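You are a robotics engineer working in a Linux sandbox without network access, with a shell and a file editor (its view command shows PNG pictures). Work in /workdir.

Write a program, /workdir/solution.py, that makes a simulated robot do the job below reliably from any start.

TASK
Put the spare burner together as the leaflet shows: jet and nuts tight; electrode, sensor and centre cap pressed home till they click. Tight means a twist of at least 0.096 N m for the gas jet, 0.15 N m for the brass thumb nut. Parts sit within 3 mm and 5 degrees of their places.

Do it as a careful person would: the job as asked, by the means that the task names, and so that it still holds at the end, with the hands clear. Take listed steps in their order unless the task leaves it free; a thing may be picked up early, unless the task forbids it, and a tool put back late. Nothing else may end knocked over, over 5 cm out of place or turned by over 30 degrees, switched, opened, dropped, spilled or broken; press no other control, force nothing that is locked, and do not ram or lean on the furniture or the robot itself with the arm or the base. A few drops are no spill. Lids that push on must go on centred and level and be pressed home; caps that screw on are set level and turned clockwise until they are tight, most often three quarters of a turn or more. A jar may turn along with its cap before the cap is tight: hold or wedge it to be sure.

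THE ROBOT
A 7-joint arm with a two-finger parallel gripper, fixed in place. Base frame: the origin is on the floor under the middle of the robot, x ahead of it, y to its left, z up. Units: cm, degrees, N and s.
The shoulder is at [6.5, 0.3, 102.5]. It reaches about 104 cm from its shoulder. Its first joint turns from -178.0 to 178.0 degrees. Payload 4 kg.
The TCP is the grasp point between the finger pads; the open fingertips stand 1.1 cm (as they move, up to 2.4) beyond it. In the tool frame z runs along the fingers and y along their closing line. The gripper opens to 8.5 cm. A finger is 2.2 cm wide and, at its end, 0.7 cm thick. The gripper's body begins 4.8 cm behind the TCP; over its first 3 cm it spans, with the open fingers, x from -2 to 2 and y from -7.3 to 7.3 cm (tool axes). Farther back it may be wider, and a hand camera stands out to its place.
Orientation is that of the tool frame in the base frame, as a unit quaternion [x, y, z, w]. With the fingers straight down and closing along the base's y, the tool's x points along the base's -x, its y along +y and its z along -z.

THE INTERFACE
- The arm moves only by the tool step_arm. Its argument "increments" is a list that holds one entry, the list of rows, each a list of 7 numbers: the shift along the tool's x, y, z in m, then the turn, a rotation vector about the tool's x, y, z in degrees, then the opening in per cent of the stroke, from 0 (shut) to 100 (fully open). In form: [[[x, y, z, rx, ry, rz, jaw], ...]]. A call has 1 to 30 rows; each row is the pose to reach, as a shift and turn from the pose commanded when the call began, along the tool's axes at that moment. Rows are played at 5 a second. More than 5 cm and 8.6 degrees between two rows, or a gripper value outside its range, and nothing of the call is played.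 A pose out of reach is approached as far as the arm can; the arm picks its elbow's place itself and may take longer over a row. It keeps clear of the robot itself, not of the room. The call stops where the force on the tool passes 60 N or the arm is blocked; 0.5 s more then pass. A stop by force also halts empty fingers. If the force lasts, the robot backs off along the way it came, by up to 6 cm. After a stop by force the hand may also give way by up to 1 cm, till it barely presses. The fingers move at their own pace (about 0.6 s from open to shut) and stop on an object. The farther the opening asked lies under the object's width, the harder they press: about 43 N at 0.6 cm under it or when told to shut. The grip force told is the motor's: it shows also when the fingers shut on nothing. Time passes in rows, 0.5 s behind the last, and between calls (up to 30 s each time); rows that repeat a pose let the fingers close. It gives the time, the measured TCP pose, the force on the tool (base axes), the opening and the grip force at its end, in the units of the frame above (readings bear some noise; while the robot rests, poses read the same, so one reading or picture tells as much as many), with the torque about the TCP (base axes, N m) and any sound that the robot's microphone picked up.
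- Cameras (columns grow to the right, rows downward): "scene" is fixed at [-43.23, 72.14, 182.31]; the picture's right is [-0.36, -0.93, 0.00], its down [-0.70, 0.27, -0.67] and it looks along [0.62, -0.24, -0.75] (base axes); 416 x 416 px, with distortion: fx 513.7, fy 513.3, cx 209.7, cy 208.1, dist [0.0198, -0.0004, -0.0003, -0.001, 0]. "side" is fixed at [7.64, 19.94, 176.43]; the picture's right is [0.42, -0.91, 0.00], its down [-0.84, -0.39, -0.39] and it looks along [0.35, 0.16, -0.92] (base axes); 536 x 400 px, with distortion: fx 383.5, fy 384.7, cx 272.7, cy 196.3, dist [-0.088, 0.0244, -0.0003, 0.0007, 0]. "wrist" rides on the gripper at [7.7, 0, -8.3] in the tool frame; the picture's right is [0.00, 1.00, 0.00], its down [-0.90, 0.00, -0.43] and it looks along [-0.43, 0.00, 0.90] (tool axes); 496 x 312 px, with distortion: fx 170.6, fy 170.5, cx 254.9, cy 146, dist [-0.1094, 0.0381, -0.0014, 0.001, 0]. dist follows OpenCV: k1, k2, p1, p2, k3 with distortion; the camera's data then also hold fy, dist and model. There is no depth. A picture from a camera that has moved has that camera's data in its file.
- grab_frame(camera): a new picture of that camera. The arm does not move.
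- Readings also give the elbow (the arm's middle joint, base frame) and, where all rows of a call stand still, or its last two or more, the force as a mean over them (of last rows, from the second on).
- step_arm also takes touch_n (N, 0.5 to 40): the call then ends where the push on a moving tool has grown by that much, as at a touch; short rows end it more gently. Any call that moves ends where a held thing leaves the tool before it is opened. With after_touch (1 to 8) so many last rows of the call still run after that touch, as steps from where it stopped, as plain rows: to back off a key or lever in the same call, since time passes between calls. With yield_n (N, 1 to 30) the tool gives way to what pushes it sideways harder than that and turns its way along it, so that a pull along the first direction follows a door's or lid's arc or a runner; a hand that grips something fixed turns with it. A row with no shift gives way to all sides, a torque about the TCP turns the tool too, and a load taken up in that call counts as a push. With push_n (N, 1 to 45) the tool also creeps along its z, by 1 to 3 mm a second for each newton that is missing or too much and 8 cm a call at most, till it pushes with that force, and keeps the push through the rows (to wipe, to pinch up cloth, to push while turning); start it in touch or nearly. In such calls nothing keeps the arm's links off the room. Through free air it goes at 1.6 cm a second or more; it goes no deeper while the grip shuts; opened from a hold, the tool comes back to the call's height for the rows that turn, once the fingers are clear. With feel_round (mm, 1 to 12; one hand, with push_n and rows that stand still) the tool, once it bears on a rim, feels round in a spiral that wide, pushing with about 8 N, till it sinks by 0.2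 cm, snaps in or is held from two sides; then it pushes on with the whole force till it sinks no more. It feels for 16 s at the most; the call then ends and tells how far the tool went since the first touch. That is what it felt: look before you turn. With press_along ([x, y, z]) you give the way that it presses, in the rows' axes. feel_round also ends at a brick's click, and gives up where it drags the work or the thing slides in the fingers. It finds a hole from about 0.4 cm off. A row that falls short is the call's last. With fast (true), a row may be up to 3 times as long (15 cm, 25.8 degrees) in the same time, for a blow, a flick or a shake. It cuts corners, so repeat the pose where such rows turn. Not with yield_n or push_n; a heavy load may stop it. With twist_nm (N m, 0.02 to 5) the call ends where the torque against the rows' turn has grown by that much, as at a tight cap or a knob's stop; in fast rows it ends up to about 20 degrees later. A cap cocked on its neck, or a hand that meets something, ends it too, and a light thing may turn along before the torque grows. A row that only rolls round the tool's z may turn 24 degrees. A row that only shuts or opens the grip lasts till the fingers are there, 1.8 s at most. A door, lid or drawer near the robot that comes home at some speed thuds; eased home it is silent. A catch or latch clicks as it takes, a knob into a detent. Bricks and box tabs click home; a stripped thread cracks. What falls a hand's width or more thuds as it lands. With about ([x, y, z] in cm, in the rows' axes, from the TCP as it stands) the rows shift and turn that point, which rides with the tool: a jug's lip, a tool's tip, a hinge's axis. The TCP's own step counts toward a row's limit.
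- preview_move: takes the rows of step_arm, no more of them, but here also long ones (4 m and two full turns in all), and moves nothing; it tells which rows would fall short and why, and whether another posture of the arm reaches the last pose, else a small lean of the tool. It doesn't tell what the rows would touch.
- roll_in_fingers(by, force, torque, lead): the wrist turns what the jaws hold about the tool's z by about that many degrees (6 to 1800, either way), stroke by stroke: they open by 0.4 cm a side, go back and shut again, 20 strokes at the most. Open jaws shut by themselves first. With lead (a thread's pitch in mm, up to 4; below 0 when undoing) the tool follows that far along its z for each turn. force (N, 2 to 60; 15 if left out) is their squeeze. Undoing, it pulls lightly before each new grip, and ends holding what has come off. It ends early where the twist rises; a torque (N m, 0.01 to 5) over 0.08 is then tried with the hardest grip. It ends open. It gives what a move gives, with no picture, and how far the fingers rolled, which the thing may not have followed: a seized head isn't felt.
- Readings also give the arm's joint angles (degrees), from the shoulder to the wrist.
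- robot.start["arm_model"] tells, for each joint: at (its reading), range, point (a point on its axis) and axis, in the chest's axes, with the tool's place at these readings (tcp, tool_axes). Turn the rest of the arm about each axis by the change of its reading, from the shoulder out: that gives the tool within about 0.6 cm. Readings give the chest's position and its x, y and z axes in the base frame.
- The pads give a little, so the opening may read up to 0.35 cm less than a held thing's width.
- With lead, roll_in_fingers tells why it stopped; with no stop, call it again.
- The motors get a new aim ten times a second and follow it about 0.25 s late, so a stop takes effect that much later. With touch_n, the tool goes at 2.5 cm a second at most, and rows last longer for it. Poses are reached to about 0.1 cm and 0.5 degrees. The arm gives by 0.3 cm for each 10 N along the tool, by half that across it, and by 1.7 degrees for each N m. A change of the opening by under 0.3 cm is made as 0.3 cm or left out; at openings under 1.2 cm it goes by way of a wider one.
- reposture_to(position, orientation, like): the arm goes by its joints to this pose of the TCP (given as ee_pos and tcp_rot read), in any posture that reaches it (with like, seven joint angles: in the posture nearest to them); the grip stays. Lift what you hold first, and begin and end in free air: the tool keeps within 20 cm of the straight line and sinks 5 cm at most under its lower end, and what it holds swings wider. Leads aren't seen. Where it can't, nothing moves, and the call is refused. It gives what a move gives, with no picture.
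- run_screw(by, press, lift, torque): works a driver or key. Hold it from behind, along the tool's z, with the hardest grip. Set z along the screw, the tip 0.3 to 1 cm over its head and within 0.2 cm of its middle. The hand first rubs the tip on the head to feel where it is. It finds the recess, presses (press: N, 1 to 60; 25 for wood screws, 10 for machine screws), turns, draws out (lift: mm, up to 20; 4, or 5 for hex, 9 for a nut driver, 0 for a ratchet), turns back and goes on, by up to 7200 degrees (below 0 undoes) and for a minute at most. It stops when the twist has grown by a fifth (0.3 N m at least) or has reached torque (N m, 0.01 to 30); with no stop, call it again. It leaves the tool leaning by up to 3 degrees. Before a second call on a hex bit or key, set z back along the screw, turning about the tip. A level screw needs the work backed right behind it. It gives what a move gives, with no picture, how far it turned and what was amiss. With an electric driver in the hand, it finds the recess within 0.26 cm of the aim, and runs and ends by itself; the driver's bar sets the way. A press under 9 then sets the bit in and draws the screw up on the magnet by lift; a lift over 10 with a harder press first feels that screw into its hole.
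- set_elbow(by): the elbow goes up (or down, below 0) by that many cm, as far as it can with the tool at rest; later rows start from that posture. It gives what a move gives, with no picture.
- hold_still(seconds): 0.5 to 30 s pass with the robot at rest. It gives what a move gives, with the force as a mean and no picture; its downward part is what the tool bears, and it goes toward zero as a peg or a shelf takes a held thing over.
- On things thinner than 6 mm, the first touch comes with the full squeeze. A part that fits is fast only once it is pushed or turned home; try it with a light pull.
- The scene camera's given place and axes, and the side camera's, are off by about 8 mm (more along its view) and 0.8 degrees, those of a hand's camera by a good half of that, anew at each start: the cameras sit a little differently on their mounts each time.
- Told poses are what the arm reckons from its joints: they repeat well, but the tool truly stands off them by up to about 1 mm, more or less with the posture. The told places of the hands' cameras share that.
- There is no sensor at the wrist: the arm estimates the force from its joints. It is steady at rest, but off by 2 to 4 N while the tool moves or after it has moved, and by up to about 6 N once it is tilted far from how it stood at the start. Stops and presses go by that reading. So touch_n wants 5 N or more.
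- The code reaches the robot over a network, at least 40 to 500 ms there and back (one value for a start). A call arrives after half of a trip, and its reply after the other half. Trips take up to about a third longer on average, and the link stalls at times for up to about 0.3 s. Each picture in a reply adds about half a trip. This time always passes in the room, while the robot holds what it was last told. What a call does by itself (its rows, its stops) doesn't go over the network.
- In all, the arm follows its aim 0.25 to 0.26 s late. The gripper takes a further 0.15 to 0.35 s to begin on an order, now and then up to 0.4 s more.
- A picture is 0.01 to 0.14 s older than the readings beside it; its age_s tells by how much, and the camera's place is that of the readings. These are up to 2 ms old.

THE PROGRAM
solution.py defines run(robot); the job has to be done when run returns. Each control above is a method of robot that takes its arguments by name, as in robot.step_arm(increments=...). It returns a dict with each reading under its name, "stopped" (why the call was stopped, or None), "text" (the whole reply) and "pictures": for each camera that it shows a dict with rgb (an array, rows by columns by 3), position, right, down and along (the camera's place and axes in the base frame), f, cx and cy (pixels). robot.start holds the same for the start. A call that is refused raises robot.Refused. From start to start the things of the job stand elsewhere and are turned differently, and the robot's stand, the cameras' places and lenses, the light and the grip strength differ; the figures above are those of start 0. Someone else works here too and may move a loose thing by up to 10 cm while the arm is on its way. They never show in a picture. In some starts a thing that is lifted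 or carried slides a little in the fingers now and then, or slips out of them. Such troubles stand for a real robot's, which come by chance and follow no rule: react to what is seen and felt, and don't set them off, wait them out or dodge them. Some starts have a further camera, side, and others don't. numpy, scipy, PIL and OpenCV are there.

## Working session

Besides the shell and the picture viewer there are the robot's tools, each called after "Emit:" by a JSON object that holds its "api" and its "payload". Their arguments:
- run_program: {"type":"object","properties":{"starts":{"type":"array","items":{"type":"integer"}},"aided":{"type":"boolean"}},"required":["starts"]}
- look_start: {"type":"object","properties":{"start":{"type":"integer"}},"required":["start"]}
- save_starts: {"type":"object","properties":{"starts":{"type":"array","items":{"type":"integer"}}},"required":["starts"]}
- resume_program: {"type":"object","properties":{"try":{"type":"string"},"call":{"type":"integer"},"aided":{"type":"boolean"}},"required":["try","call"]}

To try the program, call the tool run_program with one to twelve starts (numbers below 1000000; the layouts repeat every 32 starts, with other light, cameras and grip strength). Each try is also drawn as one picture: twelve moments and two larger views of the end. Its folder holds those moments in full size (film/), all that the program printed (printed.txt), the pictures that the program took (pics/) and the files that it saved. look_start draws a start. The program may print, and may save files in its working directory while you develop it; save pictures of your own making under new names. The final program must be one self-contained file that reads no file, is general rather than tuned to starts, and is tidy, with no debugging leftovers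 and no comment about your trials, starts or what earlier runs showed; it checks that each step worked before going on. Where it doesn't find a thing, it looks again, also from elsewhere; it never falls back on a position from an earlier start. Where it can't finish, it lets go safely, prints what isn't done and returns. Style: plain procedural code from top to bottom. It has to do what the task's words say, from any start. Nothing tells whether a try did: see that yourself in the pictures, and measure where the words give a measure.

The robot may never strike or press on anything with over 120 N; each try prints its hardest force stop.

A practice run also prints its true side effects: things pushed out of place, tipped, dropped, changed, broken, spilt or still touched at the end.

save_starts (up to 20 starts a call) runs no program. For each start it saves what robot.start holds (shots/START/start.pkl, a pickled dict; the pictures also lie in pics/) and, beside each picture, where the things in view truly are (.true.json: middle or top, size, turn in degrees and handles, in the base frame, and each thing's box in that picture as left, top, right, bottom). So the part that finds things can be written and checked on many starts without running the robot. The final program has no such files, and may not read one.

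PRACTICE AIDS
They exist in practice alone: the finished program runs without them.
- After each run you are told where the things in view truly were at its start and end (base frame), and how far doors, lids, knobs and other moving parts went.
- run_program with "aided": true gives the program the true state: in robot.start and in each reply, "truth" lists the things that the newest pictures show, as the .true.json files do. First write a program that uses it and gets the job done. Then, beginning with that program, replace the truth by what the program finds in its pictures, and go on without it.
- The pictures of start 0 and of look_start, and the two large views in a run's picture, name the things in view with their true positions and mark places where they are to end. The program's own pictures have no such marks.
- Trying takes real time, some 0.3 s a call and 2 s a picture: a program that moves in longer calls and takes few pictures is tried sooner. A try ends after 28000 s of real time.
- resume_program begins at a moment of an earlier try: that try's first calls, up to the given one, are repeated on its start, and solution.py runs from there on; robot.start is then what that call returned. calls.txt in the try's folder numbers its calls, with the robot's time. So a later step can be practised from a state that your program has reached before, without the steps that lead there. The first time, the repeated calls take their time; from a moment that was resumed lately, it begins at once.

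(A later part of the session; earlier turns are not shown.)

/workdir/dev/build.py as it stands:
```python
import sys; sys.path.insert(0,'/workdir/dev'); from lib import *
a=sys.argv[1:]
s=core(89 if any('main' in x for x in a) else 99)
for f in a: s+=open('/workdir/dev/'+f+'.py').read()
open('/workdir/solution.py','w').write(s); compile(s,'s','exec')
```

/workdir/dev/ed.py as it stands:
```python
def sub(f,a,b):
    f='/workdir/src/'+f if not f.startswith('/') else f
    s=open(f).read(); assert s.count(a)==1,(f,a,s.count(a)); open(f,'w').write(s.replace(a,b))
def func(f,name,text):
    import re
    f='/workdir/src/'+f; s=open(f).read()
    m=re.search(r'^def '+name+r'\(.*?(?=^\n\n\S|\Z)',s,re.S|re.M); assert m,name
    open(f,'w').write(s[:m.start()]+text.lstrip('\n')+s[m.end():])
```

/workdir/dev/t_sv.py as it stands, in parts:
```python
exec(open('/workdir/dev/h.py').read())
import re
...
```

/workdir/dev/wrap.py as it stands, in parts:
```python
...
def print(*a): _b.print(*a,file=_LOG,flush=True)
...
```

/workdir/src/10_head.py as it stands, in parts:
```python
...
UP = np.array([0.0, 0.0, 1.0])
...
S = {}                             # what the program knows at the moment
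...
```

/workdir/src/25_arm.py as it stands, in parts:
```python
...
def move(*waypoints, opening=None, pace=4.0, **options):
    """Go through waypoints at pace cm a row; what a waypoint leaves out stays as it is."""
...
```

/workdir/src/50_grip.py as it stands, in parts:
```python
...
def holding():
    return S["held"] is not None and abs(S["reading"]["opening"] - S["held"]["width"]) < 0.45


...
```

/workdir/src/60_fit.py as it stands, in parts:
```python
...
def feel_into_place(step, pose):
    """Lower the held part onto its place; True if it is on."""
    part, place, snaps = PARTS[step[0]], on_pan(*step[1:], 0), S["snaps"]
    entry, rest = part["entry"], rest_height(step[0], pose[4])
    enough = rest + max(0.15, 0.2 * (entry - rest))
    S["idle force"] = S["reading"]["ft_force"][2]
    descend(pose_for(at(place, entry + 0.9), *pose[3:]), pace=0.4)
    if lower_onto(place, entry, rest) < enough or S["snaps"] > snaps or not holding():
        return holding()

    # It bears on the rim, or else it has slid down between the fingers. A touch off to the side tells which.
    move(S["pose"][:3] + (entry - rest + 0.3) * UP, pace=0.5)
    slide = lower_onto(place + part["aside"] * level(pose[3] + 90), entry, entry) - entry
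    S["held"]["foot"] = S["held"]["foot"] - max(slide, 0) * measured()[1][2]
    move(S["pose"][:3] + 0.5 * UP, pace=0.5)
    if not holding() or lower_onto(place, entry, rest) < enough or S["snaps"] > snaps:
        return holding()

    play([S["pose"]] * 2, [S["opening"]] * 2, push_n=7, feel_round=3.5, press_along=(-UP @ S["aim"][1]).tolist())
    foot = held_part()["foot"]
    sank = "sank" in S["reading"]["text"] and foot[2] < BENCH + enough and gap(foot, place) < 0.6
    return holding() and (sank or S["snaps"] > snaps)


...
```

```bash
cd /workdir; cat > dev/t.py <<'E'
import glob,re
for f in sorted(glob.glob('/workdir/runs/0[23]*_start*/log.txt')):
    if int(f.split('/')[3][:3])<20: continue
    L=open(f).read().splitlines(); step=None; first=False
    for i,l in enumerate(L):
        if l.startswith('=='): step=l[5:22]
        if ' descend ' in l: first=True; idle=l
        if l.startswith('>> lower_onto') and first:
            first=False
            if i+1<len(L) and ' feel_into_place t=' in L[i+1]:
                prev=[x for x in L[max(i-6,0):i] if ' sink t=' in x or 'lower_onto t=' in x][-1]
                g=lambda x:(float(re.search(r'p=\[.*?, .*?, (.*?)\]',x)[1]),float(re.search(r'F=\[.*?, .*?, (.*?)\]',x)[1]))
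                res=next(x for x in L[i:] if x.startswith('>> feel_into_place'))
                j=L.index(res,i); los=[x.split('->')[1].strip() for x in L[i:j] if x.startswith('>> lower_onto')]
                print(f.split('/')[3],step,'rise %.2f'%(g(L[i+1])[0]-g(prev)[0]),'F',g(L[i+1])[1],'idle',g(idle)[1],los,res[-6:])
E
python3 dev/t.py
```

```text
022_start28 centre cap', 0, 0 rise 0.63 F -2.1 idle 0.0 ['6.61', '6.82', '6.55']  True 
023_start12 centre cap', 0, 0 rise 0.67 F -1.7 idle -0.8 ['6.57', '6.76', '6.54']  True 
023_start14 gas jet', 0, 0) rise 0.55 F -0.2 idle -0.4 ['2.25', '2.69', '1.97']  True 
023_start21 centre cap', 0, 0 rise 0.71 F -1.2 idle -0.8 ['6.56', '6.81', '6.34']  True 
023_start23 spark electrode', rise 1.40 F 0.6 idle 0.2 ['2.73', '2.89', '2.57']  True 
023_start24 centre cap', 0, 0 rise 0.69 F -0.3 idle -0.5 ['6.55', '6.82', '6.56']  True 
023_start25 flame sensor', 7. rise 1.36 F -0.5 idle 1.3 ['2.65', '2.88', '1.61']  True 
023_start25 centre cap', 0, 0 rise 0.66 F -0.3 idle -1.0 ['6.57', '6.78', '6.56']  True 
023_start7 air sleeve', 0, 0 rise 0.80 F 0.1 idle -0.1 ['1.29', '1.52', '0.91']  True 
024_start32 spark electrode', rise 1.34 F 1.1 idle 1.0 ['2.80', '2.88', '2.69']  True 
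024_start33 flame sensor', 7. rise 1.33 F -2.7 idle 0.1 ['2.25', '3.52', '1.61']  True 
024_start33 burner ring', 0,  rise 1.39 F -3.8 idle 0.4 ['4.95', '5.00', '4.97']  True 
024_start33 centre cap', 0, 0 rise 0.72 F -3.3 idle -1.7 ['6.58', '6.83', '6.55']  True 
024_start34 centre cap', 0, 0 rise 0.77 F -1.9 idle -0.2 ['6.59', '6.79', '6.49']  True 
024_start38 centre cap', 0, 0 rise 0.65 F -2.0 idle -1.0 ['6.57', '6.79', '6.34']  True 
024_start40 burner ring', 0,  rise 1.38 F -4.4 idle -0.2 ['4.44', '4.70', '4.47']  True 
024_start40 centre cap', 0, 0 rise 0.60 F -1.4 idle -0.7 ['6.58', '7.09', '6.36']  True 
024_start42 brass thumb nut', rise 0.89 F 0.6 idle 1.1 ['5.07', '5.38', '4.68']  True 
024_start42 brass thumb nut', rise 0.58 F 0.7 idle 0.1 ['4.92', '5.22', '4.69']  True 
025_start38 gas jet', 0, 0) rise 0.47 F 1.1 idle 1.1 ['2.21', '2.62', '2.24']  True 
025_start50 spark guard', -7. rise 2.09 F -1.1 idle 3.0 ['2.69', '2.88', '2.58']  True 
026_start65 flame sensor', 7. rise 1.23 F -1.5 idle 0.3 ['2.68', '2.90', '1.59']  True 
026_start65 centre cap', 0, 0 rise 0.67 F -2.0 idle -1.9 ['6.62', '6.78', '6.56']  True 
026_start66 brass thumb nut', rise 0.55 F -0.7 idle -1.7 ['5.58', '5.88', '4.71']  True 
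026_start68 gas jet', 0, 0) rise 0.72 F -1.3 idle 0.3 ['2.24', '2.68', '1.97']  True 
026_start68 brass thumb nut', rise 0.46 F -1.6 idle -0.4 ['4.90', '5.21', '4.68']  True 
026_start68 centre cap', 0, 0 rise 0.72 F -2.4 idle -0.7 ['6.56', '6.82', '6.58']  True 
026_start69 centre cap', 0, 0 rise 0.69 F -1.7 idle -0.3 ['6.58', '6.80', '6.60']  True 
026_start70 spark electrode', rise 1.35 F -0.7 idle -0.1 ['2.64', '2.87', '2.54'] False 
026_start70 spark electrode', rise 1.33 F -1.8 idle 0.2 ['2.74', '2.80', '2.72']  True 
026_start72 gas jet', 0, 0) rise 0.00 F -1.6 idle -0.2 ['2.31', '2.67', '2.05']  True 
026_start75 flame sensor', 7. rise 0.83 F -3.8 idle 0.9 ['2.67', '2.90', '2.55']  True 
026_start77 spark electrode', rise 1.51 F -2.4 idle 1.8 ['2.80', '2.87', '2.61']  True 
026_start79 centre cap', 0, 0 rise 0.70 F -0.3 idle 0.0 ['6.57', '6.77', '6.53']  True 
027_start84 centre cap', 0, 0 rise 0.62 F -1.5 idle 0.7 ['6.66', '6.84', '6.66']  True 
027_start88 gas jet', 0, 0) rise 0.92 F -1.3 idle 0.8 ['2.20', '2.39', '1.96']  True 
027_start88 centre cap', 0, 0 rise 0.54 F -2.4 idle 0.5 ['6.53', '6.82', '6.56']  True 
028_start1 centre cap', 0, 0 rise 0.65 F -2.5 idle -1.7 ['6.81', '6.79', '6.81'] False 
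028_start1 centre cap', 0, 0 rise 0.60 F -2.7 idle -1.4 ['6.82', '6.80', '6.82'] False 
028_start1 centre cap', 0, 0 rise 0.62 F -1.8 idle -0.8 ['6.79', '6.81', '6.81'] False 
028_start1 centre cap', 0, 0 rise 0.61 F -2.3 idle -0.1 ['6.81', '6.80', '6.82'] False 
028_start1 centre cap', 0, 0 rise 0.62 F -1.7 idle -0.7 ['6.84', '6.81', '6.82'] False 
028_start1 centre cap', 0, 0 rise 0.47 F -1.7 idle -1.2 ['6.83', '6.82', '6.81'] False 
028_start1 centre cap', 0, 0 rise 0.69 F -2.5 idle -1.5 ['6.85', '6.82', '6.80'] False 
028_start1 centre cap', 0, 0 rise 0.59 F -1.6 idle -0.9 ['6.82', '6.94', '6.83'] False 
028_start1 centre cap', 0, 0 rise 0.62 F -2.3 idle -0.5 ['6.83', '6.84', '6.84'] False 
028_start1 centre cap', 0, 0 rise 0.66 F -2.2 idle -0.5 ['6.82', '6.83', '6.84'] False 
028_start1 centre cap', 0, 0 rise 0.63 F -2.6 idle -1.2 ['6.93', '6.97', '6.82'] False 
028_start1 centre cap', 0, 0 rise 0.55 F -2.6 idle -1.7 ['6.83', '6.84', '6.84'] False 
028_start1 centre cap', 0, 0 rise 0.64 F -2.9 idle -0.3 ['6.83', '6.84', '6.83'] False 
028_start1 centre cap', 0, 0 rise 0.54 F -3.1 idle -0.7 ['6.83', '6.84', '6.82'] False 
028_start1 centre cap', 0, 0 rise 0.55 F -2.4 idle -1.6 ['6.83', '6.82', '6.82'] False 
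028_start1 centre cap', 0, 0 rise 0.64 F -1.8 idle -0.1 ['6.82', '6.83', '6.82'] False 
028_start1 centre cap', 0, 0 rise 0.58 F -3.1 idle -2.1 ['6.83', '6.85', '6.83'] False 
028_start1 centre cap', 0, 0 rise 0.52 F -1.4 idle -2.0 ['6.83', '6.82', '6.83'] False 
028_start1 centre cap', 0, 0 rise 0.66 F -2.0 idle -0.5 ['6.80', '6.83', '6.84'] False 
028_start1 centre cap', 0, 0 rise 0.58 F -1.2 idle -1.9 ['6.82', '6.84', '6.83'] False 
028_start1 centre cap', 0, 0 rise 0.59 F -2.5 idle -2.3 ['6.83', '6.81', '6.82'] False 
028_start10 centre cap', 0, 0 rise 0.69 F -2.6 idle -1.6 ['6.80', '6.79', '6.81'] False 
028_start10 centre cap', 0, 0 rise 0.59 F -2.0 idle -2.1 ['6.81', '6.80', '6.79'] False 
028_start10 centre cap', 0, 0 rise 0.60 F -0.7 idle -3.2 ['6.81', '6.80', '6.80'] False 
028_start10 centre cap', 0, 0 rise 0.63 F -2.2 idle -2.9 ['6.76', '6.76', '6.77'] False 
028_start10 centre cap', 0, 0 rise 0.55 F -1.3 idle -1.7 ['6.76', '6.77', '6.74'] False 
028_start10 centre cap', 0, 0 rise 0.59 F -2.3 idle -0.7 ['6.75', '6.78', '6.75'] False 
028_start10 centre cap', 0, 0 rise 0.65 F -2.8 idle -1.4 ['6.75', '6.73', '6.73'] False 
028_start10 centre cap', 0, 0 rise 0.57 F -2.2 idle -1.2 ['6.72', '6.73', '6.75'] False 
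028_start10 centre cap', 0, 0 rise 0.59 F -4.1 idle -0.8 ['6.72', '6.71', '6.72'] False 
028_start10 centre cap', 0, 0 rise 0.66 F -3.5 idle -2.6 ['6.73', '6.71', '6.71'] False 
028_start10 centre cap', 0, 0 rise 0.57 F -2.2 idle -2.9 ['6.69', '6.72', '6.72'] False 
028_start10 centre cap', 0, 0 rise 0.50 F -2.2 idle -2.9 ['6.70', '6.67', '6.71'] False 
028_start10 centre cap', 0, 0 rise 0.64 F -3.9 idle -3.0 ['6.71', '6.71', '6.72'] False 
028_start10 centre cap', 0, 0 rise 0.59 F -1.7 idle -1.4 ['6.71', '6.73', '6.72'] False 
028_start10 centre cap', 0, 0 rise 0.52 F -2.6 idle -1.3 ['6.71', '6.73', '6.73'] False 
028_start10 centre cap', 0, 0 rise 0.64 F -1.7 idle -2.1 ['6.76', '6.76', '6.75'] False 
028_start10 centre cap', 0, 0 rise 0.66 F -1.7 idle -4.3 ['6.76', '6.73', '6.75'] False 
028_start10 centre cap', 0, 0 rise 0.58 F -3.3 idle -0.9 ['6.76', '6.76', '6.75'] False 
028_start10 centre cap', 0, 0 rise 0.62 F -2.2 idle -2.8 ['6.77', '6.78', '6.77'] False 
028_start10 centre cap', 0, 0 rise 0.60 F -0.6 idle -2.9 ['6.79', '6.76', '6.77'] False 
028_start10 centre cap', 0, 0 rise 0.58 F -2.7 idle -3.4 ['6.77', '6.77', '6.75'] False 
028_start3 centre cap', 0, 0 rise 0.68 F -1.4 idle -0.5 ['6.81', '6.82', '6.80'] False 
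028_start3 centre cap', 0, 0 rise 0.62 F -1.7 idle 0.3 ['6.83', '6.81', '6.81'] False 
028_start3 centre cap', 0, 0 rise 0.55 F -2.1 idle -0.3 ['6.81', '6.81', '6.81'] False 
028_start3 centre cap', 0, 0 rise 0.69 F -1.7 idle -0.7 ['7.06', '7.06', '6.85'] False 
028_start3 centre cap', 0, 0 rise 0.56 F -1.1 idle -1.8 ['6.85', '6.87', '6.82'] False 
028_start3 centre cap', 0, 0 rise 0.66 F -1.1 idle -0.4 ['6.82', '6.83', '6.82'] False 
028_start3 centre cap', 0, 0 rise 0.69 F -1.2 idle 0.2 ['6.83', '6.84', '6.84'] False 
028_start3 centre cap', 0, 0 rise 0.57 F -1.2 idle -1.0 ['6.83', '6.83', '6.82'] False 
028_start3 centre cap', 0, 0 rise 0.62 F -1.6 idle 0.1 ['6.82', '6.83', '6.83'] False 
028_start3 centre cap', 0, 0 rise 0.64 F -2.1 idle -0.1 ['6.79', '6.80', '6.78'] False 
028_start3 centre cap', 0, 0 rise 0.60 F -2.1 idle -0.2 ['6.80', '6.79', '6.78'] False 
028_start3 centre cap', 0, 0 rise 0.49 F -2.0 idle -0.8 ['6.79', '6.79', '6.78'] False 
028_start3 centre cap', 0, 0 rise 0.60 F -2.7 idle 0.2 ['6.77', '6.75', '6.74'] False 
028_start3 centre cap', 0, 0 rise 0.61 F -0.6 idle 0.4 ['6.75', '6.76', '6.75'] False 
028_start3 centre cap', 0, 0 rise 0.60 F -3.6 idle -0.2 ['6.74', '6.76', '6.75'] False 
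028_start3 centre cap', 0, 0 rise 0.69 F -1.5 idle -0.6 ['6.76', '6.77', '6.76'] False 
028_start3 centre cap', 0, 0 rise 0.67 F -1.6 idle -0.4 ['6.75', '6.78', '6.76'] False 
028_start3 centre cap', 0, 0 rise 0.67 F -1.6 idle -1.5 ['6.75', '6.76', '6.75'] False 
028_start3 centre cap', 0, 0 rise 0.68 F -1.6 idle -0.6 ['6.79', '6.78', '6.76'] False 
028_start3 centre cap', 0, 0 rise 0.58 F -1.3 idle -0.7 ['6.77', '6.80', '6.79'] False 
028_start3 centre cap', 0, 0 rise 0.57 F -1.6 idle -0.6 ['6.79', '6.77', '6.79'] False 
028_start3 centre cap', 0, 0 rise 0.62 F -2.9 idle -1.0 ['6.81', '6.81', '6.80'] False 
028_start3 centre cap', 0, 0 rise 0.60 F -1.9 idle -0.6 ['6.81', '6.78', '6.81'] False 
028_start3 centre cap', 0, 0 rise 0.66 F -2.3 idle -1.3 ['6.78', '6.77', '6.77'] False 
028_start5 burner ring', 0,  rise 1.41 F -5.1 idle -2.8 ['4.86', '5.01', '4.81']  True 
028_start5 centre cap', 0, 0 rise 0.66 F -2.1 idle -2.0 ['6.81', '6.80', '6.80'] False 
028_start5 centre cap', 0, 0 rise 0.62 F -1.8 idle -1.3 ['6.81', '6.80', '6.79'] False 
028_start5 centre cap', 0, 0 rise 0.62 F -2.2 idle -1.1 ['6.79', '6.80', '6.81'] False 
028_start5 centre cap', 0, 0 rise 0.59 F -1.3 idle -0.7 ['6.81', '6.82', '6.81'] False 
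028_start5 centre cap', 0, 0 rise 0.60 F -2.8 idle -2.0 ['6.82', '6.82', '6.81'] False 
028_start5 centre cap', 0, 0 rise 0.61 F -2.7 idle -0.4 ['6.81', '6.83', '6.82'] False 
028_start5 centre cap', 0, 0 rise 0.70 F -2.0 idle -1.3 ['6.84', '6.82', '6.81'] False 
028_start5 centre cap', 0, 0 rise 0.58 F -2.5 idle -2.0 ['6.83', '6.83', '6.82'] False 
028_start5 centre cap', 0, 0 rise 0.58 F -3.3 idle -0.7 ['6.83', '6.81', '6.82'] False 
028_start5 centre cap', 0, 0 rise 0.61 F -1.8 idle -1.0 ['6.79', '6.81', '6.80'] False 
028_start5 centre cap', 0, 0 rise 0.62 F -2.5 idle -1.2 ['6.79', '6.78', '6.80'] False 
028_start5 centre cap', 0, 0 rise 0.66 F -2.3 idle -1.5 ['6.81', '6.80', '6.80'] False 
028_start5 centre cap', 0, 0 rise 0.64 F -3.2 idle -1.8 ['6.79', '6.80', '6.78'] False 
028_start5 centre cap', 0, 0 rise 0.61 F -2.5 idle -1.9 ['6.78', '6.78', '6.77'] False 
028_start5 centre cap', 0, 0 rise 0.65 F -2.6 idle -1.8 ['6.79', '6.78', '6.81'] False 
028_start5 centre cap', 0, 0 rise 0.67 F -3.3 idle -1.7 ['6.78', '6.77', '6.80'] False 
028_start5 centre cap', 0, 0 rise 0.63 F -2.3 idle -2.0 ['6.77', '6.76', '6.77'] False 
028_start5 centre cap', 0, 0 rise 0.62 F -2.6 idle -2.1 ['6.77', '6.75', '6.75'] False 
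028_start5 centre cap', 0, 0 rise 0.64 F -3.0 idle -2.3 ['6.78', '6.78', '6.78'] False 
028_start5 centre cap', 0, 0 rise 0.63 F -2.6 idle -2.4 ['6.78', '6.77', '6.78'] False 
028_start5 centre cap', 0, 0 rise 0.59 F -3.3 idle -2.2 ['6.77', '6.78', '6.78'] False 
028_start5 centre cap', 0, 0 rise 0.67 F -2.5 idle -2.1 ['6.76', '6.76', '6.78'] False 
028_start5 centre cap', 0, 0 rise 0.59 F -2.3 idle -1.8 ['6.76', '6.77', '6.76'] False 
028_start5 centre cap', 0, 0 rise 0.49 F -2.5 idle -1.3 ['6.76', '6.77', '6.77'] False 
028_start9 centre cap', 0, 0 rise 0.74 F -0.9 idle -1.2 ['6.82', '6.81', '6.80'] False 
028_start9 centre cap', 0, 0 rise 0.59 F -1.9 idle -1.8 ['6.81', '6.82', '6.81'] False 
028_start9 centre cap', 0, 0 rise 0.59 F -1.6 idle 0.1 ['6.81', '6.81', '6.81'] False 
028_start9 centre cap', 0, 0 rise 0.62 F -0.8 idle -1.0 ['6.81', '6.81', '6.82'] False 
028_start9 centre cap', 0, 0 rise 0.54 F -3.5 idle -2.7 ['6.82', '6.80', '6.81'] False 
028_start9 centre cap', 0, 0 rise 0.56 F -3.4 idle -1.9 ['6.82', '6.80', '6.82'] False 
028_start9 centre cap', 0, 0 rise 0.69 F -0.5 idle -0.5 ['6.83', '6.83', '6.85'] False 
028_start9 centre cap', 0, 0 rise 0.63 F -1.9 idle -2.2 ['6.83', '6.84', '6.84'] False 
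028_start9 centre cap', 0, 0 rise 0.62 F -3.1 idle 0.8 ['6.84', '6.83', '6.84'] False 
028_start9 centre cap', 0, 0 rise 0.72 F -1.6 idle -0.6 ['6.81', '6.80', '6.81'] False 
028_start9 centre cap', 0, 0 rise 0.55 F -2.1 idle -0.7 ['6.83', '6.80', '6.80'] False 
028_start9 centre cap', 0, 0 rise 0.75 F -1.5 idle -0.1 ['6.82', '6.81', '6.79'] False 
028_start9 centre cap', 0, 0 rise 0.65 F -1.7 idle -1.7 ['6.83', '6.81', '6.83'] False 
028_start9 centre cap', 0, 0 rise 0.49 F -0.6 idle 0.9 ['6.81', '6.84', '6.82'] False 
028_start9 centre cap', 0, 0 rise 0.59 F -1.2 idle -1.0 ['6.83', '6.83', '6.83'] False 
028_start9 centre cap', 0, 0 rise 0.58 F -3.5 idle -2.4 ['6.79', '6.78', '6.80'] False 
028_start9 centre cap', 0, 0 rise 0.53 F -0.8 idle 0.3 ['6.81', '6.80', '6.81'] False 
028_start9 centre cap', 0, 0 rise 0.55 F -2.9 idle -3.4 ['6.80', '6.80', '6.82'] False 
028_start9 centre cap', 0, 0 rise 0.62 F -1.6 idle -1.9 ['6.84', '6.83', '6.83'] False 
028_start9 centre cap', 0, 0 rise 0.72 F -0.6 idle 0.3 ['6.83', '6.82', '6.82'] False 
028_start9 centre cap', 0, 0 rise 0.58 F -2.2 idle -0.9 ['6.83', '6.83', '6.84'] False 
029_start12 centre cap', 0, 0 rise 0.59 F -0.3 idle -0.6 ['6.62', '6.94', '6.52']  True 
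029_start14 centre cap', 0, 0 rise 0.68 F -0.1 idle -0.3 ['6.58', '6.99', '6.42']  True 
030_start200 spark electrode', rise 1.46 F -0.5 idle 0.2 ['2.65', '2.92', '2.69']  True 
030_start203 gas jet', 0, 0) rise 0.52 F -0.8 idle 1.3 ['2.17', '2.61', '1.97']  True 
030_start203 spark electrode', rise 1.37 F -2.0 idle 0.5 ['2.67', '2.87', '2.74']  True 
030_start203 brass thumb nut', rise 0.01 F -6.5 idle 1.3 ['5.29', '5.42', '5.18'] False 
030_start203 brass thumb nut', rise 0.22 F 0.5 idle -0.4 ['4.94', '5.24', '4.69']  True 
030_start203 spark guard', -7. rise 2.10 F -1.2 idle 1.7 ['1.29', '3.30', '0.89']  True 
030_start93 centre cap', 0, 0 rise 0.71 F -3.0 idle -0.1 ['6.60', '6.81', '6.34']  True 
030_start97 gas jet', 0, 0) rise 0.75 F -0.8 idle -0.8 ['2.14', '2.56', '1.99']  True 
030_start97 air sleeve', 0, 0 rise 0.73 F -1.8 idle -1.7 ['1.12', '1.70', '0.92']  True 
```

```bash
cd /workdir; cat dev/drop.py; python3 - <<'E'
import sys; sys.path.insert(0,'/workdir/dev')
from ed import *
sub('60_fit.py','''    move(S["pose"][:3] + (entry - rest + 0.3) * UP, pace=0.5)
    slide =''','''    move(S["pose"][:3] + (entry - rest + 0.3) * UP, pace=0.5)
    if "lead" in part and S["reading"]["ft_force"][2] < S["idle force"] - 5.5:
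        return holding()          # its thread holds it back, so it is on
    slide =''')
E
python3 dev/s.py 025 | sed 's/ lean[^ ]*//g' | cut -c1-300
```

```text
ATTEMPTS=8
_dropped=[]; _carry=carry_over; _carry_out=carry_out; _P={}; _run0=run
def screw_tight(step): return True,1.0
def run(robot):
    r=np.random.default_rng(int(robot.start['pictures']['scene']['rgb'].astype(np.int64).sum()))
    _P.update(rng=r,plan=[r.choice([JET,SLEEVE]),r.choice([ELECTRODE,SENSOR]),NUT,GUARD]); print('>> PLAN',_P['plan'])
    _run0(robot)
def carry_over(pose):
    name,r=S['held']['name'],_P['rng']
    if name not in _dropped:
        _dropped.append(name)
        move(S['pose'][:3]+2*UP,pace=1.0); move(at(S['pose'],10.5),pace=3); kind='straight'
        if r.random()<0.5:
            kind='wall'; p=S['pan'][:2]+unit(S['pose'][:2]-S['pan'][:2])*r.uniform(12.5,13.5); h=heading_of(p-S['pan'][:2])+90; h=outward(p)+wrap(h-outward(p),180)
            move(within_reach(np.array([*at(p,11),h,0])),pace=2.5); move([*at(S['pose'],7.5+2*(name==GUARD)),h,30])
        set_fingers(PARTS[name]['width']+0.5); set_fingers(0)
        print('>> FORCED DROP',name,kind,S['pose'])
        return holding()
    return _carry(pose)
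def carry_out(step):
    if step[0] not in _P['plan'] or step[0] in _dropped: return
    global STEPS
    STEPS=S['done']+[step]+[s for s in STEPS if s not in S['done'] and s!=step]
    try: _carry_out(step)
    except GiveUp as e:
        print('Stopped',e)
        if holding(): set_down()
025_start35 tall |jet S DROP-wall carry_over! S rest132 close_on! pick_up! S rest132 close_on! pick_up! S rest132 close_on! pick_up! S rest132 close_on! pick_up! S rest132 close_on! pick_up! S rest132 close_on! pick_up! S rest132 close_on! pick_up! 
      Stopped the gas jet couldn't be fetched and fitted |sleeve |electrode DROP-wall carry_over! S rest90 ends ends noplace set_down rest90 f3 p1 |sensor |ring |nut DROP-wall carry_over! rest0 f1 |nut |cap |guard DROP-str carry_over! S rest0 f2 OK 1473.3
025_start38 tall |jet S DROP-wall carry_over! S rest132 noplace set_down rest0 SLIP carry_over! S rest0 f4 |sleeve |electrode DROP-wall carry_over! S rest90 ends ends noplace set_down rest90 f3 tall p1 |sensor |ring |nut DROP-str carry_over! rest0 f1 |nut |cap |guard DROP-str carry_over! S rest90 en
025_start39 tall |jet |sleeve S DROP-wall carry_over! S rest0 f2 |electrode |sensor DROP-wall carry_over! S rest90 ends ends noplace set_down rest90 f3 p1 |ring |nut DROP-wall carry_over! rest0 f1 |nut |cap |guard DROP-wall carry_over! S rest0 f2 OK 746.1
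025_start41 tall |jet S DROP-str carry_over! S rest0 f1 |sleeve |electrode DROP-wall carry_over! S rest90 ends ends noplace set_down rest90 f3 p1 |sensor |ring |nut DROP-wall carry_over! rest0 f1 |nut |cap |guard DROP-wall carry_over! S rest90 ends ends noplace set_down rest90 noplace set_down rest0
025_start44 tall |jet S DROP-str carry_over! S rest0 f2 |sleeve |electrode |sensor DROP-wall carry_over! S f2 p2 |ring |nut DROP-wall carry_over! rest0 f1 |nut |cap |guard DROP-str carry_over! S rest0 f2 OK 615.7
025_start46 tall |jet S DROP-wall carry_over! S rest132 noplace set_down rest0 f2 |sleeve |electrode DROP-str carry_over! S rest0 f2 p1 |sensor |ring |nut DROP-wall carry_over! rest0 f1 |nut |cap |guard DROP-wall carry_over! S rest0 f2 OK 756.3
025_start48 tall |jet |sleeve S DROP-wall carry_over! S rest0 f2 |electrode DROP-wall carry_over! S rest90 noplace set_down rest90 f3 p1 |sensor |ring |nut DROP-wall carry_over! rest0 f1 |nut |cap |guard DROP-str carry_over! S rest90 noplace set_down rest0 f3 OK 799.5
025_start49 tall |jet |sleeve S DROP-str carry_over! S rest90 pick_up! S rest90 pick_up! S rest90 ends ends pick_up! S rest90 pick_up! S rest90 pick_up! S rest90 ends ends noplace set_down rest90 noplace set_down 
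      Stopped the air sleeve couldn't be fetched and fitted |electrode |sensor DROP-wall carry_over! S rest90 ends ends noplace set_down rest90 f3 p1 |ring |nut DROP-wall carry_over! rest0 f1 |nut |cap |guard DROP-wall carry_over! S rest90 ends ends noplace set_down rest90 noplace set_down rest0 f4 
025_start50 tall |jet |sleeve S DROP-wall carry_over! S rest0 f2 |electrode DROP-str carry_over! S f2 p1 |sensor |ring |nut DROP-str carry_over! rest0 pick_up! S rest0 f1 |nut |cap |guard DROP-str carry_over! S rest90 noplace set_down rest90 noplace set_down rest0 f5 OK 839.0
025_start51 tall |jet |sleeve S DROP-wall carry_over! S rest0 f2 |electrode |sensor DROP-str carry_over! S rest0 f2 p2 |ring |nut DROP-wall carry_over! rest0 f1 |nut |cap |guard DROP-str carry_over! S rest0 f2 OK 719.7
025_start55 tall |jet |sleeve S DROP-wall carry_over! S rest0 f2 |electrode |sensor DROP-wall carry_over! S rest90 ends ends noplace set_down rest90 noplace set_down rest90 noplace set_down rest90 noplace set_down rest90 noplace set_down rest90 noplace set_down rest90 noplace set_down 
      Stopped the flame sensor couldn't be fetched and fitted |ring |nut DROP-wall carry_over! rest0 f1 |nut |cap |guard DROP-str carry_over! S rest0 f2 OK 1041.2
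025_start58 tall |jet S DROP-str carry_over! S rest0 f1 |sleeve |electrode |sensor DROP-wall carry_over! S rest90 f2 p1 |ring |nut DROP-str carry_over! rest0 f1 |nut |cap |guard DROP-wall carry_over! S rest90 ends ends noplace set_down rest90 ends ends noplace set_down rest90 noplace set_down rest0 
```

```bash
cd /workdir; cp -r src dev/old/src_031; python3 dev/build.py drop wrap
```

```text
(no output)
```

Emit:
{"api": "run_program", "payload": {"starts": [35,49,55,41,58,2,10,14,20,27], "aided": true}}

```text
start 35: the program ran to its end; ended at 863 s after 571 calls; force stops 0; side effects: none; picture: runs/031_start35/film.png
truly, at the start (base frame, cm): air sleeve middle [44.3, -12.1, 75.4], turned -156.0 degrees; burner ring middle [53.3, 32.1, 75.5], turned -19.0 degrees; spark guard middle [69.7, -2.6, 77.1], turned -22.0 degrees; gas jet middle [31.7, 1.8, 74.9], turned 71.0 degrees; centre cap middle [34.0, -13.5, 74.7], turned 31.0 degrees; spark electrode middle [62.4, -8.0, 77.0], turned -77.0 degrees; flame sensor middle [63.7, -13.4, 77.1], turned -77.0 degrees; brass thumb nut middle [34.5, -4.6, 75.1], turned 175.0 degrees; brass thumb nut middle [37.1, 30.4, 75.1], turned 155.0 degrees; probe holder middle [63.1, -10.7, 75.0], turned -77.0 degrees; burner pan middle [51.7, 9.7, 76.5], turned -90.0 degrees
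truly, at the end (base frame, cm): air sleeve middle [44.3, -12.1, 75.4], turned -156.0 degrees; burner ring middle [53.3, 32.1, 75.5], turned -19.0 degrees; spark guard middle [43.8, 9.7, 78.0], turned -11.0 degrees; gas jet middle [51.7, 9.7, 76.9], turned 150.0 degrees; centre cap middle [34.0, -13.5, 74.7], turned 31.0 degrees; spark electrode middle [43.9, 9.7, 78.0], turned 119.0 degrees; flame sensor middle [63.7, -13.4, 77.1], turned -77.0 degrees; brass thumb nut middle [41.7, 1.8, 75.2], turned 39.0 degrees; brass thumb nut middle [51.6, 17.9, 79.8], turned 142.0 degrees; burner pan middle [51.7, 9.7, 76.5], turned -90.0 degrees; probe holder middle [63.0, -10.7, 75.0], turned -77.0 degrees; burner leaflet middle [75.6, 27.7, 87.3], turned -90.0 degrees

start 49: the program ran to its end; ended at 992 s after 712 calls; force stops 0; side effects: none; picture: runs/031_start49/film.png
truly, at the start (base frame, cm): air sleeve middle [63.4, 28.4, 75.4], turned 11.0 degrees; burner ring middle [31.1, 59.6, 75.5], turned 50.0 degrees; spark guard middle [61.0, 22.4, 77.1], turned 87.0 degrees; gas jet middle [30.3, 39.4, 74.9], turned 172.0 degrees; centre cap middle [54.0, 20.5, 74.7], turned -119.0 degrees; spark electrode middle [67.2, 40.0, 77.0], turned -12.0 degrees; flame sensor middle [72.7, 38.8, 77.1], turned -12.0 degrees; brass thumb nut middle [24.8, 44.8, 75.1], turned -47.0 degrees; brass thumb nut middle [46.3, 29.0, 75.1], turned 44.0 degrees
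truly, at the end (base frame, cm): air sleeve middle [49.7, 48.4, 76.3], turned 22.0 degrees; burner ring middle [31.1, 59.6, 75.5], turned 50.0 degrees; spark guard middle [44.1, 42.9, 78.0], turned 78.0 degrees; gas jet middle [30.3, 39.4, 74.9], turned 172.0 degrees; centre cap middle [54.0, 20.5, 74.7], turned -119.0 degrees; spark electrode middle [67.2, 40.0, 77.0], turned -12.0 degrees; flame sensor middle [55.2, 53.9, 78.1], turned -138.0 degrees; brass thumb nut middle [43.9, 54.2, 79.8], turned -67.0 degrees; brass thumb nut middle [46.9, 34.7, 75.2], turned -102.0 degrees; burner pan middle [49.7, 48.4, 76.5], turned -45.0 degrees; probe holder middle [69.9, 39.4, 75.0], turned -12.0 degrees; burner leaflet middle [53.9, 78.0, 87.3], turned -45.0 degrees

start 55: the program ran to its end; ended at 853 s after 593 calls; force stops 0; side effects: none; picture: runs/031_start55/film.png
truly, at the start (base frame, cm): air sleeve middle [65.9, -18.2, 75.4], turned -6.0 degrees; burner ring middle [49.7, 27.5, 75.5], turned 1.0 degrees; spark guard middle [38.9, -21.2, 77.1], turned -19.0 degrees; gas jet middle [32.4, -6.8, 74.9], turned 138.0 degrees; centre cap middle [31.4, -14.9, 74.7], turned 124.0 degrees; spark electrode middle [56.7, -10.6, 77.0], turned -90.0 degrees; flame sensor middle [56.7, -16.2, 77.1], turned -90.0 degrees; brass thumb nut middle [36.5, 36.7, 75.1], turned 96.0 degrees; brass thumb nut middle [30.4, 23.3, 75.1], turned 37.0 degrees; burner leaflet middle [71.9, 23.1, 87.3], turned -96.0 degrees; burner pan middle [48.2, 6.1, 76.5], turned -90.0 degrees; lamp board middle [40.2, 53.6, 74.8], turned -90.0 degrees; pink filter middle [54.7, 53.6, 74.6], turned -90.0 degrees
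truly, at the end (base frame, cm): air sleeve middle [48.2, 6.1, 76.3], turned -67.0 degrees; burner ring middle [49.7, 27.5, 75.5], turned 1.0 degrees; spark guard middle [40.4, 6.1, 78.0], turned 33.0 degrees; gas jet middle [32.4, -6.8, 74.9], turned 138.0 degrees; centre cap middle [31.4, -14.9, 74.7], turned 124.0 degrees; spark electrode middle [56.7, -10.6, 77.0], turned -90.0 degrees; flame sensor middle [55.9, 6.1, 78.1], turned 101.0 degrees; brass thumb nut middle [48.1, 14.3, 79.8], turned 98.0 degrees; brass thumb nut middle [39.9, 14.7, 75.2], turned 20.0 degrees; burner pan middle [48.1, 6.1, 76.5], turned -90.0 degrees; probe holder middle [56.7, -13.4, 75.0], turned -90.0 degrees; burner leaflet middle [71.9, 23.1, 87.3], turned -96.0 degrees

start 41: the program ran to its end; ended at 1037 s after 718 calls; force stops 0; side effects: none; picture: runs/031_start41/film.png
truly, at the start (base frame, cm): air sleeve middle [55.1, 24.1, 75.4], turned 179.0 degrees; burner ring middle [33.1, 58.8, 75.5], turned 44.0 degrees; spark guard middle [47.0, 19.9, 77.1], turned 129.0 degrees; gas jet middle [37.4, 26.7, 74.9], turned -56.0 degrees; centre cap middle [56.8, 13.3, 74.7], turned -120.0 degrees; spark electrode middle [73.3, 39.5, 77.0], turned -72.0 degrees; flame sensor middle [75.0, 34.2, 77.1], turned -72.0 degrees; brass thumb nut middle [29.7, 43.0, 75.1], turned -165.0 degrees; brass thumb nut middle [21.5, 40.0, 75.1], turned -100.0 degrees
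truly, at the end (base frame, cm): air sleeve middle [55.1, 24.1, 75.4], turned 179.0 degrees; burner ring middle [33.1, 58.8, 75.5], turned 44.0 degrees; spark guard middle [44.0, 37.8, 78.0], turned 168.0 degrees; gas jet middle [49.6, 43.3, 76.9], turned -60.0 degrees; centre cap middle [56.8, 13.3, 74.7], turned -120.0 degrees; spark electrode middle [44.0, 37.8, 78.0], turned 50.0 degrees; flame sensor middle [75.0, 34.2, 77.1], turned -72.0 degrees; brass thumb nut middle [36.4, 44.8, 75.1], turned -162.0 degrees; brass thumb nut middle [43.9, 49.1, 79.8], turned -114.0 degrees; burner pan middle [49.6, 43.3, 76.5], turned -46.0 degrees; probe holder middle [74.2, 36.9, 75.0], turned -72.0 degrees; burner leaflet middle [53.9, 73.0, 87.3], turned -45.0 degrees

start 58: the program ran to its end; ended at 927 s after 597 calls; force stops 0; side effects: none; picture: runs/031_start58/film.png
truly, at the start (base frame, cm): air sleeve middle [34.3, 25.4, 75.4], turned 2.0 degrees; burner ring middle [26.7, 63.6, 75.5], turned 45.0 degrees; spark guard middle [46.9, 17.0, 77.1], turned -112.0 degrees; gas jet middle [13.6, 48.5, 74.9], turned 168.0 degrees; centre cap middle [49.4, 27.9, 74.7], turned 132.0 degrees; spark electrode middle [58.5, 42.9, 77.0], turned -52.0 degrees; flame sensor middle [61.9, 38.5, 77.1], turned -52.0 degrees; brass thumb nut middle [20.9, 45.4, 75.1], turned -22.0 degrees; brass thumb nut middle [39.5, 22.2, 75.1], turned 103.0 degrees; probe holder middle [60.2, 40.7, 75.0], turned -52.0 degrees; burner pan middle [39.7, 48.4, 76.5], turned -45.0 degrees
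truly, at the end (base frame, cm): air sleeve middle [34.3, 25.4, 75.4], turned 2.0 degrees; burner ring middle [26.7, 63.6, 75.5], turned 45.0 degrees; spark guard middle [34.2, 43.0, 78.0], turned -142.0 degrees; gas jet middle [39.7, 48.4, 76.9], turned 135.0 degrees; centre cap middle [49.4, 27.9, 74.7], turned 132.0 degrees; spark electrode middle [58.5, 42.9, 77.0], turned -52.0 degrees; flame sensor middle [45.2, 53.9, 78.1], turned 109.0 degrees; brass thumb nut middle [20.8, 45.5, 75.1], turned -23.0 degrees; brass thumb nut middle [33.9, 54.2, 79.8], turned 103.0 degrees; burner pan middle [39.7, 48.4, 76.5], turned -45.0 degrees; probe holder middle [60.2, 40.7, 75.0], turned -52.0 degrees; burner leaflet middle [44.1, 75.1, 87.3], turned -48.0 degrees

start 2: the program ran to its end; ended at 944 s after 645 calls; force stops 0; side effects: none; picture: runs/031_start2/film.png
truly, at the start (base frame, cm): air sleeve middle [51.3, 16.9, 75.4], turned 20.0 degrees; burner ring middle [24.8, 53.0, 75.5], turned 50.0 degrees; spark guard middle [58.0, 23.2, 77.1], turned 82.0 degrees; gas jet middle [33.2, 19.3, 74.9], turned 171.0 degrees; centre cap middle [46.9, 10.5, 74.7], turned 0.0 degrees; spark electrode middle [58.1, 38.2, 77.0], turned -77.0 degrees; flame sensor middle [59.4, 32.8, 77.1], turned -77.0 degrees; brass thumb nut middle [44.9, 18.1, 75.1], turned -35.0 degrees; brass thumb nut middle [37.3, 13.1, 75.1], turned 147.0 degrees
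truly, at the end (base frame, cm): air sleeve middle [51.3, 16.9, 75.4], turned 20.0 degrees; burner ring middle [24.8, 53.0, 75.5], turned 50.0 degrees; spark guard middle [34.1, 32.8, 78.0], turned 41.0 degrees; gas jet middle [39.6, 38.3, 76.9], turned 121.0 degrees; centre cap middle [46.9, 10.5, 74.7], turned 0.0 degrees; spark electrode middle [34.1, 32.8, 78.0], turned -66.0 degrees; flame sensor middle [59.3, 32.9, 77.1], turned -75.0 degrees; brass thumb nut middle [44.3, 26.6, 75.1], turned -101.0 degrees; brass thumb nut middle [33.8, 44.1, 79.8], turned 148.0 degrees; burner pan middle [39.6, 38.3, 76.5], turned -45.0 degrees; probe holder middle [58.5, 35.6, 75.0], turned -75.0 degrees; burner leaflet middle [43.9, 68.0, 87.3], turned -45.0 degrees

start 10: the program ran to its end; ended at 1493 s after 871 calls; force stops 0; side effects: none; picture: runs/031_start10/film.png
truly, at the start (base frame, cm): air sleeve middle [49.0, 26.8, 75.4], turned 175.0 degrees; burner ring middle [25.8, 69.7, 75.5], turned 44.0 degrees; spark guard middle [61.8, 55.8, 77.1], turned 139.0 degrees; gas jet middle [21.1, 40.5, 74.9], turned -140.0 degrees; centre cap middle [40.3, 28.3, 74.7], turned 17.0 degrees; spark electrode middle [57.9, 46.7, 77.0], turned -41.0 degrees; flame sensor middle [62.1, 43.0, 77.1], turned -41.0 degrees; brass thumb nut middle [12.0, 51.6, 75.1], turned 63.0 degrees; brass thumb nut middle [21.7, 49.7, 75.1], turned -72.0 degrees
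truly, at the end (base frame, cm): air sleeve middle [39.8, 53.3, 76.3], turned 169.0 degrees; burner ring middle [25.8, 69.7, 75.5], turned 44.0 degrees; spark guard middle [50.1, 59.7, 75.5], turned -138.0 degrees; gas jet middle [21.1, 40.5, 74.9], turned -140.0 degrees; centre cap middle [40.3, 28.3, 74.7], turned 17.0 degrees; spark electrode middle [34.2, 47.9, 78.0], turned 153.0 degrees; flame sensor middle [62.1, 43.0, 77.1], turned -41.0 degrees; brass thumb nut middle [33.9, 59.2, 79.8], turned 38.0 degrees; brass thumb nut middle [26.9, 52.4, 75.1], turned -58.0 degrees; probe holder middle [60.0, 44.9, 75.0], turned -41.0 degrees

start 14: the program ran to its end; ended at 1333 s after 833 calls; force stops 0; side effects: none; picture: runs/031_start14/film.png
truly, at the start (base frame, cm): air sleeve middle [52.9, 13.7, 75.4], turned 27.0 degrees; burner ring middle [27.2, 52.0, 75.5], turned 57.0 degrees; spark guard middle [39.9, 15.2, 77.1], turned -91.0 degrees; gas jet middle [47.3, 10.0, 74.9], turned -32.0 degrees; centre cap middle [66.5, 24.6, 74.7], turned -178.0 degrees; spark electrode middle [65.6, 33.7, 77.0], turned -15.0 degrees; flame sensor middle [71.0, 32.3, 77.1], turned -15.0 degrees; brass thumb nut middle [46.5, 17.3, 75.1], turned 132.0 degrees; brass thumb nut middle [26.1, 30.6, 75.1], turned 54.0 degrees; burner pan middle [44.7, 38.4, 76.5], turned -45.0 degrees; probe holder middle [68.3, 33.0, 75.0], turned -15.0 degrees; burner leaflet middle [48.9, 68.0, 87.3], turned -45.0 degrees
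truly, at the end (base frame, cm): air sleeve middle [50.5, 15.7, 75.9], turned 50.0 degrees; burner ring middle [27.2, 52.0, 75.5], turned 57.0 degrees; spark guard middle [39.3, 32.8, 78.0], turned -153.0 degrees; gas jet middle [47.3, 10.0, 74.9], turned -32.0 degrees; centre cap middle [66.5, 24.6, 74.7], turned -178.0 degrees; spark electrode middle [65.6, 33.6, 77.0], turned -14.0 degrees; flame sensor middle [50.2, 43.9, 78.1], turned -10.0 degrees; brass thumb nut middle [38.9, 44.2, 79.8], turned 97.0 degrees; brass thumb nut middle [33.6, 33.2, 75.2], turned 40.0 degrees; burner pan middle [44.7, 38.4, 76.5], turned -45.0 degrees; probe holder middle [68.3, 32.9, 75.0], turned -14.0 degrees; burner leaflet middle [48.9, 68.0, 87.3], turned -45.0 degrees

start 20: the program ran to its end; ended at 697 s after 531 calls; force stops 0; side effects: none; picture: runs/031_start20/film.png
truly, at the start (base frame, cm): air sleeve middle [50.1, 29.1, 75.4], turned -164.0 degrees; burner ring middle [28.7, 64.6, 75.5], turned 48.0 degrees; spark guard middle [44.4, 28.2, 77.1], turned 74.0 degrees; gas jet middle [24.0, 47.2, 74.9], turned 59.0 degrees; centre cap middle [42.6, 19.9, 74.7], turned 93.0 degrees; spark electrode middle [62.3, 38.3, 77.0], turned -10.0 degrees; flame sensor middle [67.8, 37.4, 77.1], turned -10.0 degrees; brass thumb nut middle [35.8, 28.2, 75.1], turned -107.0 degrees; brass thumb nut middle [50.0, 22.8, 75.1], turned 80.0 degrees; probe holder middle [65.1, 37.9, 75.0], turned -10.0 degrees; burner pan middle [44.7, 48.4, 76.5], turned -45.0 degrees
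truly, at the end (base frame, cm): air sleeve middle [44.8, 48.4, 76.3], turned 30.0 degrees; burner ring middle [28.7, 64.6, 75.5], turned 48.0 degrees; spark guard middle [39.2, 42.9, 78.0], turned 53.0 degrees; gas jet middle [24.0, 47.2, 74.9], turned 59.0 degrees; centre cap middle [42.6, 19.9, 74.7], turned 93.0 degrees; flame sensor middle [67.8, 37.4, 77.1], turned -10.0 degrees; brass thumb nut middle [35.9, 28.3, 75.1], turned -95.0 degrees; brass thumb nut middle [38.9, 54.2, 79.8], turned 79.0 degrees; burner pan middle [44.7, 48.4, 76.5], turned -45.0 degrees; probe holder middle [65.0, 37.9, 75.0], turned -10.0 degrees; burner leaflet middle [48.9, 78.0, 87.3], turned -45.0 degrees

start 27: the program ran to its end; ended at 1430 s after 893 calls; force stops 0; side effects: none; picture: runs/031_start27/film.png
truly, at the start (base frame, cm): air sleeve middle [46.9, 30.6, 75.4], turned 132.0 degrees; burner ring middle [21.6, 68.7, 75.5], turned 43.0 degrees; spark guard middle [63.1, 54.5, 77.1], turned -91.0 degrees; gas jet middle [14.9, 46.1, 74.9], turned 147.0 degrees; centre cap middle [36.6, 29.6, 74.7], turned -116.0 degrees; spark electrode middle [54.7, 49.3, 77.0], turned -70.0 degrees; flame sensor middle [56.5, 44.0, 77.1], turned -70.0 degrees; brass thumb nut middle [30.3, 32.9, 75.1], turned 170.0 degrees; brass thumb nut middle [0.3, 59.7, 75.1], turned 37.0 degrees; burner pan middle [34.7, 53.4, 76.5], turned -45.0 degrees; probe holder middle [55.6, 46.6, 75.0], turned -70.0 degrees
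truly, at the end (base frame, cm): air sleeve middle [46.9, 30.6, 75.4], turned 132.0 degrees; burner ring middle [21.6, 68.7, 75.5], turned 43.0 degrees; spark guard middle [56.0, 56.7, 75.5], turned -126.0 degrees; gas jet middle [34.7, 53.3, 76.9], turned -165.0 degrees; centre cap middle [36.6, 29.6, 74.7], turned -116.0 degrees; spark electrode middle [54.7, 49.3, 77.0], turned -71.0 degrees; flame sensor middle [40.2, 58.9, 78.1], turned -86.0 degrees; brass thumb nut middle [31.4, 40.1, 75.2], turned 82.0 degrees; brass thumb nut middle [28.9, 59.1, 79.8], turned 3.0 degrees; probe holder middle [55.6, 46.6, 75.0], turned -71.0 degrees; burner pan middle [34.7, 53.3, 76.5], turned -45.0 degrees
```

```bash
cd /workdir; python3 dev/s.py 031 | sed 's/ lean[^ ]*//g; s/carry_over! //g; s/noplace set_down/sd/g; s/pick_up!/P!/g' | cut -c1-520
```

```text
031_start2 tall |jet S DROP-str S rest0 f2 |sleeve |electrode DROP-str S rest0 f2 p1 |sensor |ring |nut DROP-wall rest0 f1 |nut |cap |guard DROP-wall S rest90 close_on! P! S rest90 ends sd rest90 sd rest0 f4 OK 944.4
031_start10 tall |jet |sleeve S DROP-str S rest0 f2 |electrode DROP-wall S rest90 ends sd rest90 f3 tall p1 |sensor |ring |nut DROP-wall rest0 f1 |nut |cap |guard DROP-wall S rest90 P! S rest90 ends P! S rest90 ends P! S rest90 P! S rest90 ends close_on! P! S rest90 P! S rest90 P! 
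      Stopped the spark guard couldn't be fetched and fitted OK 1492.6
031_start14 tall |jet |sleeve S DROP-str S rest90 ends close_on! P! S rest90 P! S rest90 P! S rest90 ends P! S rest90 P! S rest90 P! S rest90 ends P! 
      Stopped the air sleeve couldn't be fetched and fitted |electrode |sensor DROP-str S rest0 f2 p1 |ring |nut DROP-wall rest0 f1 |nut |cap |guard DROP-str S rest0 f2 OK 1332.7
031_start20 tall |jet |sleeve S DROP-wall S rest0 f2 |electrode DROP-str S rest0 f2 p1 |sensor |ring |nut DROP-str rest0 f1 |nut |cap |guard DROP-wall S rest90 sd rest0 f3 OK 696.7
031_start27 tall |jet S DROP-wall S rest132 sd rest0 f2 |sleeve |electrode |sensor DROP-wall S rest90 ends sd rest90 f3 p1 |ring |nut DROP-wall rest0 f1 |nut |cap |guard DROP-wall S rest90 ends P! S rest90 P! S ends P! S ends P! S rest90 P! S rest90 P! S rest90 P! 
      Stopped the spark guard couldn't be fetched and fitted OK 1430.2
031_start35 tall |jet S DROP-wall S rest132 sd rest0 f2 |sleeve |electrode DROP-wall S rest90 ends sd rest90 f3 p1 |sensor |ring |nut DROP-wall rest0 f1 |nut |cap |guard DROP-str S rest0 f2 OK 862.5
031_start41 tall |jet S P! S DROP-str S rest0 f1 |sleeve |electrode DROP-wall S rest0 close_on! P! S rest0 ends close_on! P! S rest90 sd rest90 f3 tall p1 |sensor |ring |nut DROP-wall rest0 f1 |nut |cap |guard DROP-wall S rest90 REFUSED tall REFUSED tall f2 OK 1036.9
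031_start49 tall |jet |sleeve S DROP-str S rest0 f2 |electrode |sensor DROP-wall S rest90 ends sd rest90 f5 p1 |ring |nut P! DROP-wall S rest0 f1 |nut |cap |guard DROP-wall S rest90 ends sd rest90 sd rest0 f4 OK 992.3
031_start55 tall |jet |sleeve S DROP-wall S rest0 f2 |electrode |sensor DROP-wall S rest90 ends sd rest90 f3 p1 |ring |nut DROP-wall rest0 f1 |nut |cap |guard DROP-str S rest90 sd rest0 f3 OK 853.1
031_start58 tall |jet S DROP-str S rest0 f2 |sleeve |electrode |sensor DROP-wall S rest90 f2 p1 |ring |nut DROP-str rest0 f1 |nut |cap |guard DROP-wall S rest90 ends sd rest90 sd rest0 f4 OK 927.3
```

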